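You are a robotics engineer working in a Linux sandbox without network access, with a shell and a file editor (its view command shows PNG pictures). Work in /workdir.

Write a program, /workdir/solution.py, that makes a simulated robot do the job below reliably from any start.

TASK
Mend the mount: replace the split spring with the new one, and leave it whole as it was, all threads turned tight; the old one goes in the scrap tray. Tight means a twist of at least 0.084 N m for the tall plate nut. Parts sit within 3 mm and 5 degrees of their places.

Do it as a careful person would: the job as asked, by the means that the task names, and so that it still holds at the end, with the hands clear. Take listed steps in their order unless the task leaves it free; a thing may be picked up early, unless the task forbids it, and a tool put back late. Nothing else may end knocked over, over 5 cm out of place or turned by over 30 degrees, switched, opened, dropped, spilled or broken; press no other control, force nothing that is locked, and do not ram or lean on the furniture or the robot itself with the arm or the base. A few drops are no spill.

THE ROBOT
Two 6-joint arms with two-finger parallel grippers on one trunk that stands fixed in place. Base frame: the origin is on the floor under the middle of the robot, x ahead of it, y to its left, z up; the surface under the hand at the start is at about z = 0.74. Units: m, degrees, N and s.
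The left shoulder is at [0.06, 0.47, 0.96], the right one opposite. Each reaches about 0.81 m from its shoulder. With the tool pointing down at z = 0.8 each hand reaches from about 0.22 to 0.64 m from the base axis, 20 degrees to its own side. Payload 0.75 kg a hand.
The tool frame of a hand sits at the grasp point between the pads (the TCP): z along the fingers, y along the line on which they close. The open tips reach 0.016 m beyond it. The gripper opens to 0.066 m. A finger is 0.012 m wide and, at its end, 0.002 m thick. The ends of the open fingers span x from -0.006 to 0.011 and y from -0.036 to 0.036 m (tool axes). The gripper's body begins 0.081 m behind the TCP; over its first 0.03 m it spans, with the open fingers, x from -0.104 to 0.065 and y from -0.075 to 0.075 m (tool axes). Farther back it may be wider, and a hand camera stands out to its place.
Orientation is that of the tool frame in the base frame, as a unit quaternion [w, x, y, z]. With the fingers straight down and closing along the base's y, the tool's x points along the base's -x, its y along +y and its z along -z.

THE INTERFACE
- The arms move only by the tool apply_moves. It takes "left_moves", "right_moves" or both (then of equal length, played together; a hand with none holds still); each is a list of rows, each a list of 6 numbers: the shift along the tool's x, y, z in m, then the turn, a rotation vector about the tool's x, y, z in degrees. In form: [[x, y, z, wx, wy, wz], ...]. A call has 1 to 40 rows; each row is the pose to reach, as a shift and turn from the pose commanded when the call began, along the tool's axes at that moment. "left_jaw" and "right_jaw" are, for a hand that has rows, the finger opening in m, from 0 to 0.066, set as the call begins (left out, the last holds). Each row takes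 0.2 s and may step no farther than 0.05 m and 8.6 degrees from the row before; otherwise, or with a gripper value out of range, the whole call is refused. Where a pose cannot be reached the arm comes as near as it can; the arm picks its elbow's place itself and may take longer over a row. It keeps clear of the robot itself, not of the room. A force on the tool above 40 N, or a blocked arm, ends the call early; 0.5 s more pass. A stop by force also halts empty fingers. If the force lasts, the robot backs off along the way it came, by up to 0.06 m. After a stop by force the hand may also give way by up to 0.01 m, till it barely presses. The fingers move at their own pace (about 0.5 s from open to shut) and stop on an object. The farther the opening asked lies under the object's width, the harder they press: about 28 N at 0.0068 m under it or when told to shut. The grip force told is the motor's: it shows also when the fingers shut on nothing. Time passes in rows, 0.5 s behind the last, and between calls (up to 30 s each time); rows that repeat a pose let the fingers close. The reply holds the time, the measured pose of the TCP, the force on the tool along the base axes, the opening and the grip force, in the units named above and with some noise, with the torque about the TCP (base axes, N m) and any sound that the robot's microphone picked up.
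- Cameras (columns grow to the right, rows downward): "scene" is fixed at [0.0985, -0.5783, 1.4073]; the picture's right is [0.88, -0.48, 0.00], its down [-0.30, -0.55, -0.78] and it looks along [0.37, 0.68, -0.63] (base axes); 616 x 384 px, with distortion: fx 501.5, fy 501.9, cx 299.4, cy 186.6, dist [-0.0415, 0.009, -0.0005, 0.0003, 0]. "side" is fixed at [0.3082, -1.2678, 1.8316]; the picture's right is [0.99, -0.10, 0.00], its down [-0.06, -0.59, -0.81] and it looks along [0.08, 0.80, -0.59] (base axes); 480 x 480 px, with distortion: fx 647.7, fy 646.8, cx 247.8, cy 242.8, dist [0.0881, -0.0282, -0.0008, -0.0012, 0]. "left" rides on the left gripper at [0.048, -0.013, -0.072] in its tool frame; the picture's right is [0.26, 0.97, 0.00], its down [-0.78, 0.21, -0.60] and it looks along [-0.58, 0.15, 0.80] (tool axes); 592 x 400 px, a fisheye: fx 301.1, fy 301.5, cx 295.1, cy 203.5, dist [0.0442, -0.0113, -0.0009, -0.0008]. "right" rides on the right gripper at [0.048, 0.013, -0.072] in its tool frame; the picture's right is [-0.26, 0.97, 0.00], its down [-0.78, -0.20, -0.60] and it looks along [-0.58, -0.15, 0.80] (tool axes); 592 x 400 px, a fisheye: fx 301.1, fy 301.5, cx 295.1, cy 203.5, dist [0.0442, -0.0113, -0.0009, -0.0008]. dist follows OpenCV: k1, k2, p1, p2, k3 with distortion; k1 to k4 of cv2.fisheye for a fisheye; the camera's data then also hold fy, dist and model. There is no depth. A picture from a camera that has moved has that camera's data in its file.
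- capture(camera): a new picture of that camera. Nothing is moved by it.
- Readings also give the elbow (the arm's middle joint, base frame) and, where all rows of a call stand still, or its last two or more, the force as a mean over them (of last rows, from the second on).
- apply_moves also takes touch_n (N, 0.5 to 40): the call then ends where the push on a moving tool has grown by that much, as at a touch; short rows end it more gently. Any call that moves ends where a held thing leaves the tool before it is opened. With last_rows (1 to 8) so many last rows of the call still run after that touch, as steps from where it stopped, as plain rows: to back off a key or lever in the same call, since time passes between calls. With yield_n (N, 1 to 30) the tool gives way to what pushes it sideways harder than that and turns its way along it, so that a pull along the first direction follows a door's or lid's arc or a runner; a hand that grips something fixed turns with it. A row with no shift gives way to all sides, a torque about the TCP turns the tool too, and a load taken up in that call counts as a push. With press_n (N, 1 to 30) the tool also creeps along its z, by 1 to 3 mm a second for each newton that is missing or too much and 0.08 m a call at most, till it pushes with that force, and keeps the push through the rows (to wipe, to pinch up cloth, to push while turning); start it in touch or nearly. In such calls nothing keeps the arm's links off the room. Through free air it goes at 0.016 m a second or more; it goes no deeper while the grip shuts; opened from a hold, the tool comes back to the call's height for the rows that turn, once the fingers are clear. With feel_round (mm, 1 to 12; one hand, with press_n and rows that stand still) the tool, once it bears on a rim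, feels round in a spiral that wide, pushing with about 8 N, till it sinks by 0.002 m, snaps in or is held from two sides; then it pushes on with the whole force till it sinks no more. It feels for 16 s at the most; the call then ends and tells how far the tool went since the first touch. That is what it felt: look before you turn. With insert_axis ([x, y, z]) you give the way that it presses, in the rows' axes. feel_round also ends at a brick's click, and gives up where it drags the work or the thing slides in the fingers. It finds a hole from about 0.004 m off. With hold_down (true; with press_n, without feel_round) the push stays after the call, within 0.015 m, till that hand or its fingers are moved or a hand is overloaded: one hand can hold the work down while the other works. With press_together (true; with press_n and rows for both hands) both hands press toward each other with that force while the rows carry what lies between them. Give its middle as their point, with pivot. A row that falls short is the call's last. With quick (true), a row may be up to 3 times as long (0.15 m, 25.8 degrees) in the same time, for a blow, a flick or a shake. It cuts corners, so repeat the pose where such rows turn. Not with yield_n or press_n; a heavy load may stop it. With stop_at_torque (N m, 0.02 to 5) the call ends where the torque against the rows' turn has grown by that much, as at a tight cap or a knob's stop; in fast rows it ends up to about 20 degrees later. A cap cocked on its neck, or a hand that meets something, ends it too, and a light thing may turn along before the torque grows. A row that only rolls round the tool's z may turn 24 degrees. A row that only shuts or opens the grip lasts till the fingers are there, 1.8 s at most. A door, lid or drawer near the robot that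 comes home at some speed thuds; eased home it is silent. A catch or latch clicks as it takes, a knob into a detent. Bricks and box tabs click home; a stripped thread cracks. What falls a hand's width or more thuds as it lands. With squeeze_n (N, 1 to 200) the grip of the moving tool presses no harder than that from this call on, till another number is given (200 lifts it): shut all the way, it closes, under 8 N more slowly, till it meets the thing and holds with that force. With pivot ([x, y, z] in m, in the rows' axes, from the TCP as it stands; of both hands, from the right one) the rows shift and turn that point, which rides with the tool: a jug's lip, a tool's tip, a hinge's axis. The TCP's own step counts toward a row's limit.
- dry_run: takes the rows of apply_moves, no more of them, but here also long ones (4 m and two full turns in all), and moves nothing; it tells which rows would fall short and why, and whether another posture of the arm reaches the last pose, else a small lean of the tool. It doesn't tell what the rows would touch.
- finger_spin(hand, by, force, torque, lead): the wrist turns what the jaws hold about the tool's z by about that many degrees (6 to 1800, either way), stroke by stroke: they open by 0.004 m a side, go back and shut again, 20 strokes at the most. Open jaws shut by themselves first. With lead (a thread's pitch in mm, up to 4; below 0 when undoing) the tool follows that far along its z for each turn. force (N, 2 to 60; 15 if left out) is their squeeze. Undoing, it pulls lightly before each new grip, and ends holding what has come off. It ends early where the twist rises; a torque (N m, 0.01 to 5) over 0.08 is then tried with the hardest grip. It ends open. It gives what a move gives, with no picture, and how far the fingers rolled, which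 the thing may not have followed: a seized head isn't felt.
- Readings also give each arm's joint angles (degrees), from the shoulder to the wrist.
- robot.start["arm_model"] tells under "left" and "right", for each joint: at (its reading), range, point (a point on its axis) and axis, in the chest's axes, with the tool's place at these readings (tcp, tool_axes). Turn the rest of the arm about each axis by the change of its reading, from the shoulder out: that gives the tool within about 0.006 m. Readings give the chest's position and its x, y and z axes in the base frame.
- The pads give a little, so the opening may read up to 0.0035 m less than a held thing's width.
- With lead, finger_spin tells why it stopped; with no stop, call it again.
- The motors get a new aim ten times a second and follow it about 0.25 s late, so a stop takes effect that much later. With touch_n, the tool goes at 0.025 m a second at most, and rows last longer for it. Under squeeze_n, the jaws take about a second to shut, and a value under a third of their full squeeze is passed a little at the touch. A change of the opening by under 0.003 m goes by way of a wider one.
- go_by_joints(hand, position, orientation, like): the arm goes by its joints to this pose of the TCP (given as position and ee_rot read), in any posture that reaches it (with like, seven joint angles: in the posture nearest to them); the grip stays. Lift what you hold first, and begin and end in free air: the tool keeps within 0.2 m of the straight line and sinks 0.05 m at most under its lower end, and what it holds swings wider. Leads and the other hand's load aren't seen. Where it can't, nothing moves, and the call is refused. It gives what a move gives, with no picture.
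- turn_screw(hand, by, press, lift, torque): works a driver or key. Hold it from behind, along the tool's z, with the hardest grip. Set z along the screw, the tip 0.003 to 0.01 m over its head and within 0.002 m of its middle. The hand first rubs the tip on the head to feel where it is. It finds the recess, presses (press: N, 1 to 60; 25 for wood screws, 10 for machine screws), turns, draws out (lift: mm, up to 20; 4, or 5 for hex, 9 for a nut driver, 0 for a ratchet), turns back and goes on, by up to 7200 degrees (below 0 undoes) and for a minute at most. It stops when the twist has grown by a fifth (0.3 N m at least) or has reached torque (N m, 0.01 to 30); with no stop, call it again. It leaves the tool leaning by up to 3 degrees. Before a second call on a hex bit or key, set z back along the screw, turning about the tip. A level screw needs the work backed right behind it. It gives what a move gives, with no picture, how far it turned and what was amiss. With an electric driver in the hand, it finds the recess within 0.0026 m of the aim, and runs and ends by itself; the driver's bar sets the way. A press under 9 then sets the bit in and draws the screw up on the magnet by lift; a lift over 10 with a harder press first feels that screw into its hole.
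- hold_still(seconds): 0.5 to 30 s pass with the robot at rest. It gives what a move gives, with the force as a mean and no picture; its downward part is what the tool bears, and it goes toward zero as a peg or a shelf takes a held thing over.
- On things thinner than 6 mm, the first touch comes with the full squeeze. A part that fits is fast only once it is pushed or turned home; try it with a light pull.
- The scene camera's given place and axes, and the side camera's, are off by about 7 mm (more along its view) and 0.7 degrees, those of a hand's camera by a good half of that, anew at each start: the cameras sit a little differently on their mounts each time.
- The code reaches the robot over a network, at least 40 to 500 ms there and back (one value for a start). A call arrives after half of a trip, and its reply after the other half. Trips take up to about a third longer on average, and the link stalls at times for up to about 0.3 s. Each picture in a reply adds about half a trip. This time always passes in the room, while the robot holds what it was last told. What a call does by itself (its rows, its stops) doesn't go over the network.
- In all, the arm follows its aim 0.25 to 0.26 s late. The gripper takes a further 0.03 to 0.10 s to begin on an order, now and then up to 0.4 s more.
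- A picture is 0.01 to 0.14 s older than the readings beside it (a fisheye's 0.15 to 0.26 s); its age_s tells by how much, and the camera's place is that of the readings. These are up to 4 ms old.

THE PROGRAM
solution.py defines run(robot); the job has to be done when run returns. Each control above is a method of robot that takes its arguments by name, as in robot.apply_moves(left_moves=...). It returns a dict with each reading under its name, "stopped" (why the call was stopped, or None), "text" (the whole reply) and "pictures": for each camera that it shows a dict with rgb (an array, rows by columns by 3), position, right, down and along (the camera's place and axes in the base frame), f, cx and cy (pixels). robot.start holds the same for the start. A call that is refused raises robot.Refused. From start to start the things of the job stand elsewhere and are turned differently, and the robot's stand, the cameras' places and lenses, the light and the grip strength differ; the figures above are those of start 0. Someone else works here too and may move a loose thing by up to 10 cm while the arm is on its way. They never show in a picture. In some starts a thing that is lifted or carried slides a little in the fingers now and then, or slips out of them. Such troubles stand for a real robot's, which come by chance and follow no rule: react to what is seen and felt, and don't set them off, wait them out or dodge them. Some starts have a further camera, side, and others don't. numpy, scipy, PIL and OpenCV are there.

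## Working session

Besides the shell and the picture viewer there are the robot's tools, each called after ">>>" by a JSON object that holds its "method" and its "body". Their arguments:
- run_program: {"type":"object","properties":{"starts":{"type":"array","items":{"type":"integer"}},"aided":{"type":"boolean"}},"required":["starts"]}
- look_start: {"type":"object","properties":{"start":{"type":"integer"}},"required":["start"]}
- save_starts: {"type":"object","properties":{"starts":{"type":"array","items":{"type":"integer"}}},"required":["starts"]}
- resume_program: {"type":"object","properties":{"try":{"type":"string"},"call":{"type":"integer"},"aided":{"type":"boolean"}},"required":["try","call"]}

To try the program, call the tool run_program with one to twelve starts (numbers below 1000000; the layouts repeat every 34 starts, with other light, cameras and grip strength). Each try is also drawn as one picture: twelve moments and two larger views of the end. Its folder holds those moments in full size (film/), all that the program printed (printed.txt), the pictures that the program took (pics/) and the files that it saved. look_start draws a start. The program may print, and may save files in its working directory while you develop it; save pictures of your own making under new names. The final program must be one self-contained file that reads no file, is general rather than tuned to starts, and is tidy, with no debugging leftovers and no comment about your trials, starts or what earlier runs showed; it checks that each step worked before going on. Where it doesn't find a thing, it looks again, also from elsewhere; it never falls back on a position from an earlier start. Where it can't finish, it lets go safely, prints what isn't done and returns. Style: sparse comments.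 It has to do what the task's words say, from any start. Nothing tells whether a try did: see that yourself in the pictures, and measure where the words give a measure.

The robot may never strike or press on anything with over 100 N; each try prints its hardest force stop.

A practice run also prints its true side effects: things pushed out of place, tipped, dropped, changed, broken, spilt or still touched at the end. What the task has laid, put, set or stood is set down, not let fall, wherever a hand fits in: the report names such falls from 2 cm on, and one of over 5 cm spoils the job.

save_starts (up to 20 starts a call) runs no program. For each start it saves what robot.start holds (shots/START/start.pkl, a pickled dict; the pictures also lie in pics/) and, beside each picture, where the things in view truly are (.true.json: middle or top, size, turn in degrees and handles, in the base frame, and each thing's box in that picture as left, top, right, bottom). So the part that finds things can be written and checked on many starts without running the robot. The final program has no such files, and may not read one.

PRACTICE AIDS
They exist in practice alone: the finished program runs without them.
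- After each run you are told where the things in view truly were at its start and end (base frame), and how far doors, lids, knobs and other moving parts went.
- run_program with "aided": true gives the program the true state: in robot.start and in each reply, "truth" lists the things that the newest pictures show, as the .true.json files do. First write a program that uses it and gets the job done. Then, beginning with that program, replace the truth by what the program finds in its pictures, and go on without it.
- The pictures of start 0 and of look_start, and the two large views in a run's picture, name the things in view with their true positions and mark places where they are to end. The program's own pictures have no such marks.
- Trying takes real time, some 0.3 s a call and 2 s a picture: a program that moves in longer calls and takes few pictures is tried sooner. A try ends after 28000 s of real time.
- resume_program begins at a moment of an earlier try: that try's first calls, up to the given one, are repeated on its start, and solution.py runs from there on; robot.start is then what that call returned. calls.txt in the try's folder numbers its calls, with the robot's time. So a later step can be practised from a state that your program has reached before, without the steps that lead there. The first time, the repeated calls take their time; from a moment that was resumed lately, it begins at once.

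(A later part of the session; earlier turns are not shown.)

>>> {"method": "run_program", "body": {"starts": [77,79,80,83,84,85,89,90,92,96,97,98]}}

```text
start 77: the program ran to its end; ended at 1318 s after 796 calls; force stops 5, the hardest at 40 N; side effects: none; picture: runs/019_start77/film.png
truly, at the start (base frame, m): spring middle [0.54, -0.22, 0.763], turned -90.0 degrees; thick clamp plate middle [0.445, 0.066, 0.806], turned -90.0 degrees; thick clamp plate middle [0.445, -0.026, 0.806], turned -90.0 degrees; tall plate nut middle [0.425, 0.066, 0.814], turned -90.0 degrees; tall plate nut middle [0.465, 0.066, 0.814], turned -90.0 degrees; tall plate nut middle [0.425, -0.026, 0.814], turned -90.0 degrees; tall plate nut middle [0.465, -0.026, 0.814], turned -90.0 degrees; split spring middle [0.445, 0.02, 0.8], turned -90.0 degrees; scrap top [0.42, 0.27, 0.755], turned -90.0 degrees; scrap tray middle [0.42, 0.27, 0.765], turned -90.0 degrees; rocker spring mount middle [0.445, 0.02, 0.784], turned -90.0 degrees; spring job board middle [0.46, 0.02, 0.75], turned -90.0 degrees
truly, at the end (base frame, m): spring middle [0.413, -0.008, 0.8], turned -91.0 degrees; thick clamp plate middle [0.413, 0.039, 0.806], turned -91.0 degrees; thick clamp plate middle [0.413, -0.053, 0.806], turned -90.0 degrees; tall plate nut middle [0.394, 0.039, 0.814], turned 65.0 degrees; tall plate nut middle [0.318, 0.073, 0.756], turned -31.0 degrees; tall plate nut middle [0.392, -0.053, 0.814], turned -162.0 degrees; tall plate nut middle [0.432, -0.054, 0.814], turned 40.0 degrees; split spring middle [0.415, 0.267, 0.758], turned -90.0 degrees; scrap top [0.42, 0.27, 0.755], turned -90.0 degrees; scrap tray middle [0.42, 0.27, 0.765], turned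 -90.0 degrees; rocker spring mount middle [0.413, -0.008, 0.784], turned -91.0 degrees; spring job board middle [0.461, 0.02, 0.75], turned -90.0 degrees
Stopped: the nut could not be gripped. Not done: screwing on a nut; sliding the mount back.
done 796 1318.2

start 79: the program ran to its end; ended at 872 s after 354 calls; force stops 0; side effects: sp split on the floor; sp split was dropped, not set down; picture: runs/019_start79/film.png
truly, at the start (base frame, m): spring middle [0.54, -0.22, 0.763], turned -90.0 degrees; thick clamp plate middle [0.445, 0.066, 0.806], turned -90.0 degrees; thick clamp plate middle [0.445, -0.026, 0.806], turned -90.0 degrees; tall plate nut middle [0.425, 0.066, 0.814], turned -90.0 degrees; tall plate nut middle [0.465, 0.066, 0.814], turned -90.0 degrees; tall plate nut middle [0.425, -0.026, 0.814], turned -90.0 degrees; tall plate nut middle [0.465, -0.026, 0.814], turned -90.0 degrees; split spring middle [0.445, 0.02, 0.8], turned -90.0 degrees; scrap top [0.42, 0.27, 0.755], turned -90.0 degrees; rocker spring mount middle [0.445, 0.02, 0.784], turned -90.0 degrees; scrap tray middle [0.42, 0.27, 0.765], turned -90.0 degrees; spring job board middle [0.46, 0.02, 0.75], turned -90.0 degrees; spring leaflet middle [0.766, -0.032, 0.873], turned -86.0 degrees
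truly, at the end (base frame, m): spring middle [0.54, -0.22, 0.763], turned -90.0 degrees; thick clamp plate middle [0.327, 0.151, 0.754], turned -92.0 degrees; thick clamp plate middle [0.32, -0.136, 0.754], turned -91.0 degrees; tall plate nut middle [0.32, 0.031, 0.756], turned -32.0 degrees; tall plate nut middle [0.307, 0.061, 0.756], turned -30.0 degrees; tall plate nut middle [0.322, -0.03, 0.756], turned -150.0 degrees; tall plate nut middle [0.302, 0.0, 0.756], turned -151.0 degrees; split spring middle [0.145, 0.253, 0.003], turned -171.0 degrees; scrap top [0.42, 0.27, 0.755], turned -90.0 degrees; scrap tray middle [0.42, 0.27, 0.765], turned -90.0 degrees; rocker spring mount middle [0.428, 0.002, 0.784], turned -92.0 degrees; spring job board middle [0.46, 0.02, 0.75], turned -90.0 degrees
the split spring slipped out of the fingers
Stopped: the split spring was not found. Not done: scrapping the split spring; fitting the new spring; fitting a plate; fitting a plate; screwing on a nut; screwing on a nut; screwing on a nut; screwing on a nut; sliding the mount back.
done 354 872.2

start 80: the program ran to its end; ended at 1537 s after 884 calls; force stops 1, the hardest at 40 N; side effects: none; picture: runs/019_start80/film.png
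truly, at the start (base frame, m): spring middle [0.54, -0.22, 0.763], turned -90.0 degrees; thick clamp plate middle [0.445, 0.066, 0.806], turned -90.0 degrees; thick clamp plate middle [0.445, -0.026, 0.806], turned -90.0 degrees; tall plate nut middle [0.425, 0.066, 0.814], turned -90.0 degrees; tall plate nut middle [0.465, 0.066, 0.814], turned -90.0 degrees; tall plate nut middle [0.425, -0.026, 0.814], turned -90.0 degrees; tall plate nut middle [0.465, -0.026, 0.814], turned -90.0 degrees; split spring middle [0.445, 0.02, 0.8], turned -90.0 degrees; scrap top [0.42, 0.27, 0.755], turned -90.0 degrees; rocker spring mount middle [0.445, 0.02, 0.784], turned -90.0 degrees; spring job board middle [0.46, 0.02, 0.75], turned -90.0 degrees; scrap tray middle [0.42, 0.27, 0.765], turned -90.0 degrees
truly, at the end (base frame, m): spring middle [0.438, 0.018, 0.8], turned -90.0 degrees; thick clamp plate middle [0.439, 0.064, 0.806], turned -90.0 degrees; thick clamp plate middle [0.438, -0.028, 0.806], turned -90.0 degrees; tall plate nut middle [0.418, 0.064, 0.814], turned 59.0 degrees; tall plate nut middle [0.458, 0.064, 0.814], turned 122.0 degrees; tall plate nut middle [0.418, -0.028, 0.814], turned 51.0 degrees; tall plate nut middle [0.458, -0.028, 0.814], turned 137.0 degrees; split spring middle [0.426, 0.269, 0.758], turned -88.0 degrees; scrap top [0.42, 0.27, 0.755], turned -90.0 degrees; scrap tray middle [0.42, 0.27, 0.765], turned -90.0 degrees; rocker spring mount middle [0.438, 0.018, 0.784], turned -90.0 degrees; spring job board middle [0.46, 0.02, 0.75], turned -90.0 degrees
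done 884 1536.9

start 83: the program ran to its end; ended at 1574 s after 814 calls; force stops 2, the hardest at 40 N; side effects: none; picture: runs/019_start83/film.png
truly, at the start (base frame, m): spring middle [0.54, -0.22, 0.763], turned -90.0 degrees; thick clamp plate middle [0.445, 0.066, 0.806], turned -90.0 degrees; thick clamp plate middle [0.445, -0.026, 0.806], turned -90.0 degrees; tall plate nut middle [0.425, 0.066, 0.814], turned -90.0 degrees; tall plate nut middle [0.465, 0.066, 0.814], turned -90.0 degrees; tall plate nut middle [0.425, -0.026, 0.814], turned -90.0 degrees; tall plate nut middle [0.465, -0.026, 0.814], turned -90.0 degrees; split spring middle [0.445, 0.02, 0.8], turned -90.0 degrees; scrap top [0.42, 0.27, 0.755], turned -90.0 degrees; rocker spring mount middle [0.445, 0.02, 0.784], turned -90.0 degrees; spring job board middle [0.46, 0.02, 0.75], turned -90.0 degrees; scrap tray middle [0.42, 0.27, 0.765], turned -90.0 degrees
truly, at the end (base frame, m): spring middle [0.436, 0.024, 0.8], turned -88.0 degrees; thick clamp plate middle [0.435, 0.069, 0.806], turned -88.0 degrees; thick clamp plate middle [0.438, -0.022, 0.806], turned -87.0 degrees; tall plate nut middle [0.414, 0.069, 0.814], turned 66.0 degrees; tall plate nut middle [0.454, 0.07, 0.814], turned 72.0 degrees; tall plate nut middle [0.418, -0.023, 0.814], turned 56.0 degrees; tall plate nut middle [0.458, -0.022, 0.814], turned -69.0 degrees; split spring middle [0.422, 0.271, 0.758], turned -89.0 degrees; scrap top [0.423, 0.268, 0.755], turned -89.0 degrees; scrap tray middle [0.423, 0.268, 0.765], turned -89.0 degrees; rocker spring mount middle [0.436, 0.023, 0.784], turned -88.0 degrees; spring job board middle [0.46, 0.02, 0.75], turned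 -90.0 degrees
done 814 1574.1

start 84: the program ran to its end; ended at 620 s after 321 calls; force stops 0; side effects: sp split was dropped, not set down; picture: runs/019_start84/film.png
truly, at the start (base frame, m): spring middle [0.54, -0.22, 0.763], turned -90.0 degrees; thick clamp plate middle [0.445, 0.066, 0.806], turned -90.0 degrees; thick clamp plate middle [0.445, -0.026, 0.806], turned -90.0 degrees; tall plate nut middle [0.425, 0.066, 0.814], turned -90.0 degrees; tall plate nut middle [0.465, 0.066, 0.814], turned -90.0 degrees; tall plate nut middle [0.425, -0.026, 0.814], turned -90.0 degrees; tall plate nut middle [0.465, -0.026, 0.814], turned -90.0 degrees; split spring middle [0.445, 0.02, 0.8], turned -90.0 degrees; scrap top [0.42, 0.27, 0.755], turned -90.0 degrees; scrap tray middle [0.42, 0.27, 0.765], turned -90.0 degrees; rocker spring mount middle [0.445, 0.02, 0.784], turned -90.0 degrees; spring job board middle [0.46, 0.02, 0.75], turned -90.0 degrees
truly, at the end (base frame, m): spring middle [0.54, -0.22, 0.763], turned -90.0 degrees; thick clamp plate middle [0.308, 0.139, 0.754], turned -2.0 degrees; thick clamp plate middle [0.3, -0.155, 0.754], turned -2.0 degrees; tall plate nut middle [0.305, 0.04, 0.756], turned -32.0 degrees; tall plate nut middle [0.307, 0.084, 0.756], turned -32.0 degrees; tall plate nut middle [0.303, -0.036, 0.756], turned -152.0 degrees; tall plate nut middle [0.304, 0.003, 0.756], turned -152.0 degrees; split spring middle [0.528, 0.294, 0.754], turned -92.0 degrees; scrap top [0.42, 0.27, 0.755], turned -90.0 degrees; scrap tray middle [0.42, 0.27, 0.765], turned -90.0 degrees; rocker spring mount middle [0.407, -0.008, 0.784], turned -91.0 degrees; spring job board middle [0.46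, 0.02, 0.75], turned -90.0 degrees
the split spring slipped out of the fingers
Stopped: there is no room to grip the split spring. Not done: scrapping the split spring; fitting the new spring; fitting a plate; fitting a plate; screwing on a nut; screwing on a nut; screwing on a nut; screwing on a nut; sliding the mount back.
done 321 619.8

start 85: the program ran to its end; ended at 1348 s after 760 calls; force stops 1, the hardest at 40 N; side effects: none; picture: runs/019_start85/film.png
truly, at the start (base frame, m): spring middle [0.54, -0.22, 0.763], turned -90.0 degrees; thick clamp plate middle [0.445, 0.066, 0.806], turned -90.0 degrees; thick clamp plate middle [0.445, -0.026, 0.806], turned -90.0 degrees; tall plate nut middle [0.425, 0.066, 0.814], turned -90.0 degrees; tall plate nut middle [0.465, 0.066, 0.814], turned -90.0 degrees; tall plate nut middle [0.425, -0.026, 0.814], turned -90.0 degrees; tall plate nut middle [0.465, -0.026, 0.814], turned -90.0 degrees; split spring middle [0.445, 0.02, 0.8], turned -90.0 degrees; scrap top [0.42, 0.27, 0.755], turned -90.0 degrees; rocker spring mount middle [0.445, 0.02, 0.784], turned -90.0 degrees; spring job board middle [0.46, 0.02, 0.75], turned -90.0 degrees; scrap tray middle [0.42, 0.27, 0.765], turned -90.0 degrees
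truly, at the end (base frame, m): spring middle [0.438, 0.02, 0.8], turned -92.0 degrees; thick clamp plate middle [0.439, 0.066, 0.806], turned -92.0 degrees; thick clamp plate middle [0.437, -0.026, 0.806], turned -92.0 degrees; tall plate nut middle [0.418, 0.066, 0.814], turned 67.0 degrees; tall plate nut middle [0.458, 0.065, 0.814], turned 67.0 degrees; tall plate nut middle [0.416, -0.026, 0.814], turned 51.0 degrees; tall plate nut middle [0.456, -0.027, 0.814], turned 48.0 degrees; split spring middle [0.417, 0.272, 0.758], turned -90.0 degrees; scrap top [0.42, 0.27, 0.755], turned -90.0 degrees; scrap tray middle [0.42, 0.27, 0.765], turned -90.0 degrees; rocker spring mount middle [0.437, 0.02, 0.784], turned -92.0 degrees; spring job board middle [0.46, 0.02, 0.75], turned -90.0 degrees
done 760 1347.6

start 89: the program ran to its end; ended at 1315 s after 782 calls; force stops 0; side effects: none; picture: runs/019_start89/film.png
truly, at the start (base frame, m): spring middle [0.54, -0.22, 0.763], turned -90.0 degrees; thick clamp plate middle [0.445, 0.066, 0.806], turned -90.0 degrees; thick clamp plate middle [0.445, -0.026, 0.806], turned -90.0 degrees; tall plate nut middle [0.425, 0.066, 0.814], turned -90.0 degrees; tall plate nut middle [0.465, 0.066, 0.814], turned -90.0 degrees; tall plate nut middle [0.425, -0.026, 0.814], turned -90.0 degrees; tall plate nut middle [0.465, -0.026, 0.814], turned -90.0 degrees; split spring middle [0.445, 0.02, 0.8], turned -90.0 degrees; scrap top [0.42, 0.27, 0.755], turned -90.0 degrees; rocker spring mount middle [0.445, 0.02, 0.784], turned -90.0 degrees; scrap tray middle [0.42, 0.27, 0.765], turned -90.0 degrees; spring job board middle [0.46, 0.02, 0.75], turned -90.0 degrees
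truly, at the end (base frame, m): spring middle [0.441, 0.02, 0.8], turned -91.0 degrees; thick clamp plate middle [0.441, 0.066, 0.806], turned -91.0 degrees; thick clamp plate middle [0.44, -0.026, 0.806], turned -91.0 degrees; tall plate nut middle [0.421, 0.066, 0.814], turned 68.0 degrees; tall plate nut middle [0.461, 0.065, 0.814], turned 67.0 degrees; tall plate nut middle [0.419, -0.026, 0.814], turned 47.0 degrees; tall plate nut middle [0.459, -0.027, 0.814], turned 42.0 degrees; split spring middle [0.419, 0.27, 0.758], turned -92.0 degrees; scrap top [0.42, 0.27, 0.755], turned -90.0 degrees; scrap tray middle [0.42, 0.27, 0.765], turned -90.0 degrees; rocker spring mount middle [0.44, 0.019, 0.784], turned -91.0 degrees; spring job board middle [0.46, 0.02, 0.75], turned -90.0 degrees
done 782 1314.7

start 90: the program ran to its end; ended at 1432 s after 540 calls; force stops 0; side effects: sp split on the floor; sp split was dropped, not set down; picture: runs/019_start90/film.png
truly, at the start (base frame, m): spring middle [0.54, -0.22, 0.763], turned -90.0 degrees; thick clamp plate middle [0.445, 0.066, 0.806], turned -90.0 degrees; thick clamp plate middle [0.445, -0.026, 0.806], turned -90.0 degrees; tall plate nut middle [0.425, 0.066, 0.814], turned -90.0 degrees; tall plate nut middle [0.465, 0.066, 0.814], turned -90.0 degrees; tall plate nut middle [0.425, -0.026, 0.814], turned -90.0 degrees; tall plate nut middle [0.465, -0.026, 0.814], turned -90.0 degrees; split spring middle [0.445, 0.02, 0.8], turned -90.0 degrees; scrap top [0.42, 0.27, 0.755], turned -90.0 degrees; rocker spring mount middle [0.445, 0.02, 0.784], turned -90.0 degrees; scrap tray middle [0.42, 0.27, 0.765], turned -90.0 degrees; spring job board middle [0.46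, 0.02, 0.75], turned -90.0 degrees
truly, at the end (base frame, m): spring middle [0.54, -0.22, 0.763], turned -90.0 degrees; thick clamp plate middle [0.307, 0.14, 0.754], turned 0.0 degrees; thick clamp plate middle [0.304, -0.136, 0.754], turned 0.0 degrees; tall plate nut middle [0.315, 0.03, 0.756], turned -30.0 degrees; tall plate nut middle [0.316, 0.074, 0.756], turned -90.0 degrees; tall plate nut middle [0.316, -0.03, 0.756], turned -151.0 degrees; tall plate nut middle [0.313, -0.07, 0.756], turned -150.0 degrees; split spring middle [-0.105, 0.304, 0.003], turned -2.0 degrees; scrap top [0.42, 0.27, 0.755], turned -90.0 degrees; scrap tray middle [0.42, 0.27, 0.765], turned -90.0 degrees; rocker spring mount middle [0.422, -0.003, 0.784], turned -91.0 degrees; spring job board middle [0.46, 0.02, 0.75], turned -90.0 degrees
the plate slipped out of the fingers
the split spring slipped out of the fingers
Stopped: the split spring could not be gripped. Not done: scrapping the split spring; fitting the new spring; fitting a plate; fitting a plate; screwing on a nut; screwing on a nut; screwing on a nut; screwing on a nut; sliding the mount back.
done 540 1431.7

start 92: the program ran to its end; ended at 1568 s after 788 calls; force stops 0; side effects: none; picture: runs/019_start92/film.png
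truly, at the start (base frame, m): spring middle [0.54, -0.22, 0.763], turned -90.0 degrees; thick clamp plate middle [0.445, 0.066, 0.806], turned -90.0 degrees; thick clamp plate middle [0.445, -0.026, 0.806], turned -90.0 degrees; tall plate nut middle [0.425, 0.066, 0.814], turned -90.0 degrees; tall plate nut middle [0.465, 0.066, 0.814], turned -90.0 degrees; tall plate nut middle [0.425, -0.026, 0.814], turned -90.0 degrees; tall plate nut middle [0.465, -0.026, 0.814], turned -90.0 degrees; split spring middle [0.445, 0.02, 0.8], turned -90.0 degrees; scrap top [0.42, 0.27, 0.755], turned -90.0 degrees; rocker spring mount middle [0.445, 0.02, 0.784], turned -90.0 degrees; spring job board middle [0.46, 0.02, 0.75], turned -90.0 degrees; scrap tray middle [0.42, 0.27, 0.765], turned -90.0 degrees
truly, at the end (base frame, m): spring middle [0.435, 0.015, 0.8], turned -91.0 degrees; thick clamp plate middle [0.435, 0.06, 0.806], turned -91.0 degrees; thick clamp plate middle [0.434, -0.031, 0.806], turned -91.0 degrees; tall plate nut middle [0.415, 0.061, 0.814], turned 67.0 degrees; tall plate nut middle [0.455, 0.06, 0.814], turned 70.0 degrees; tall plate nut middle [0.413, -0.031, 0.814], turned 49.0 degrees; tall plate nut middle [0.453, -0.032, 0.814], turned 45.0 degrees; split spring middle [0.42, 0.271, 0.758], turned -89.0 degrees; scrap top [0.42, 0.27, 0.755], turned -90.0 degrees; scrap tray middle [0.42, 0.27, 0.765], turned -90.0 degrees; rocker spring mount middle [0.434, 0.015, 0.784], turned -91.0 degrees; spring job board middle [0.46, 0.02, 0.75], turned -90.0 degrees
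done 788 1567.7

start 96: the program ran to its end; ended at 1560 s after 772 calls; force stops 1, the hardest at 40 N; side effects: none; picture: runs/019_start96/film.png
truly, at the start (base frame, m): spring middle [0.54, -0.22, 0.763], turned -90.0 degrees; thick clamp plate middle [0.445, 0.066, 0.806], turned -90.0 degrees; thick clamp plate middle [0.445, -0.026, 0.806], turned -90.0 degrees; tall plate nut middle [0.425, 0.066, 0.814], turned -90.0 degrees; tall plate nut middle [0.465, 0.066, 0.814], turned -90.0 degrees; tall plate nut middle [0.425, -0.026, 0.814], turned -90.0 degrees; tall plate nut middle [0.465, -0.026, 0.814], turned -90.0 degrees; split spring middle [0.445, 0.02, 0.8], turned -90.0 degrees; scrap top [0.42, 0.27, 0.755], turned -90.0 degrees; rocker spring mount middle [0.445, 0.02, 0.784], turned -90.0 degrees; spring job board middle [0.46, 0.02, 0.75], turned -90.0 degrees; scrap tray middle [0.42, 0.27, 0.765], turned -90.0 degrees
truly, at the end (base frame, m): spring middle [0.444, 0.018, 0.8], turned -91.0 degrees; thick clamp plate middle [0.444, 0.063, 0.806], turned -91.0 degrees; thick clamp plate middle [0.442, -0.028, 0.806], turned -91.0 degrees; tall plate nut middle [0.424, 0.064, 0.814], turned 65.0 degrees; tall plate nut middle [0.464, 0.064, 0.814], turned 66.0 degrees; tall plate nut middle [0.422, -0.028, 0.814], turned 46.0 degrees; tall plate nut middle [0.462, -0.028, 0.814], turned -14.0 degrees; split spring middle [0.421, 0.271, 0.758], turned -90.0 degrees; scrap top [0.42, 0.27, 0.755], turned -90.0 degrees; scrap tray middle [0.42, 0.27, 0.765], turned -90.0 degrees; rocker spring mount middle [0.443, 0.018, 0.784], turned -91.0 degrees; spring job board middle [0.46, 0.02, 0.75], turned -90.0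 degrees
done 772 1560.0

start 97: the program ran to its end; ended at 1534 s after 767 calls; force stops 1, the hardest at 40 N; side effects: none; picture: runs/019_start97/film.png
truly, at the start (base frame, m): spring middle [0.54, -0.22, 0.763], turned -90.0 degrees; thick clamp plate middle [0.445, 0.066, 0.806], turned -90.0 degrees; thick clamp plate middle [0.445, -0.026, 0.806], turned -90.0 degrees; tall plate nut middle [0.425, 0.066, 0.814], turned -90.0 degrees; tall plate nut middle [0.465, 0.066, 0.814], turned -90.0 degrees; tall plate nut middle [0.425, -0.026, 0.814], turned -90.0 degrees; tall plate nut middle [0.465, -0.026, 0.814], turned -90.0 degrees; split spring middle [0.445, 0.02, 0.8], turned -90.0 degrees; scrap top [0.42, 0.27, 0.755], turned -90.0 degrees; rocker spring mount middle [0.445, 0.02, 0.784], turned -90.0 degrees; spring job board middle [0.46, 0.02, 0.75], turned -90.0 degrees; scrap tray middle [0.42, 0.27, 0.765], turned -90.0 degrees
truly, at the end (base frame, m): spring middle [0.444, 0.02, 0.8], turned -90.0 degrees; thick clamp plate middle [0.444, 0.065, 0.806], turned -90.0 degrees; thick clamp plate middle [0.442, -0.026, 0.806], turned -91.0 degrees; tall plate nut middle [0.424, 0.065, 0.814], turned 70.0 degrees; tall plate nut middle [0.464, 0.065, 0.814], turned 68.0 degrees; tall plate nut middle [0.423, -0.027, 0.814], turned 112.0 degrees; tall plate nut middle [0.463, -0.027, 0.814], turned -11.0 degrees; split spring middle [0.421, 0.271, 0.758], turned -87.0 degrees; scrap top [0.42, 0.27, 0.755], turned -90.0 degrees; scrap tray middle [0.42, 0.27, 0.765], turned -90.0 degrees; rocker spring mount middle [0.444, 0.019, 0.784], turned -91.0 degrees; spring job board middle [0.46, 0.02, 0.75],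 turned -90.0 degrees
done 767 1534.0

start 98: the program ran to its end; ended at 1395 s after 805 calls; force stops 1, the hardest at 40 N; side effects: none; picture: runs/019_start98/film.png
truly, at the start (base frame, m): spring middle [0.54, -0.22, 0.763], turned -90.0 degrees; thick clamp plate middle [0.445, 0.066, 0.806], turned -90.0 degrees; thick clamp plate middle [0.445, -0.026, 0.806], turned -90.0 degrees; tall plate nut middle [0.425, 0.066, 0.814], turned -90.0 degrees; tall plate nut middle [0.465, 0.066, 0.814], turned -90.0 degrees; tall plate nut middle [0.425, -0.026, 0.814], turned -90.0 degrees; tall plate nut middle [0.465, -0.026, 0.814], turned -90.0 degrees; split spring middle [0.445, 0.02, 0.8], turned -90.0 degrees; scrap top [0.42, 0.27, 0.755], turned -90.0 degrees; scrap tray middle [0.42, 0.27, 0.765], turned -90.0 degrees; rocker spring mount middle [0.445, 0.02, 0.784], turned -90.0 degrees; spring job board middle [0.46, 0.02, 0.75], turned -90.0 degrees
truly, at the end (base frame, m): spring middle [0.432, 0.019, 0.8], turned -93.0 degrees; thick clamp plate middle [0.435, 0.064, 0.806], turned -94.0 degrees; thick clamp plate middle [0.428, -0.027, 0.806], turned -94.0 degrees; tall plate nut middle [0.414, 0.066, 0.814], turned 72.0 degrees; tall plate nut middle [0.454, 0.063, 0.814], turned 72.0 degrees; tall plate nut middle [0.408, -0.026, 0.814], turned 49.0 degrees; tall plate nut middle [0.448, -0.028, 0.814], turned -144.0 degrees; split spring middle [0.424, 0.271, 0.758], turned -90.0 degrees; scrap top [0.42, 0.27, 0.755], turned -90.0 degrees; scrap tray middle [0.42, 0.27, 0.765], turned -90.0 degrees; rocker spring mount middle [0.431, 0.019, 0.784], turned -94.0 degrees; spring job board middle [0.46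, 0.02, 0.75], turned -90.0 degrees
done 805 1395.3
```

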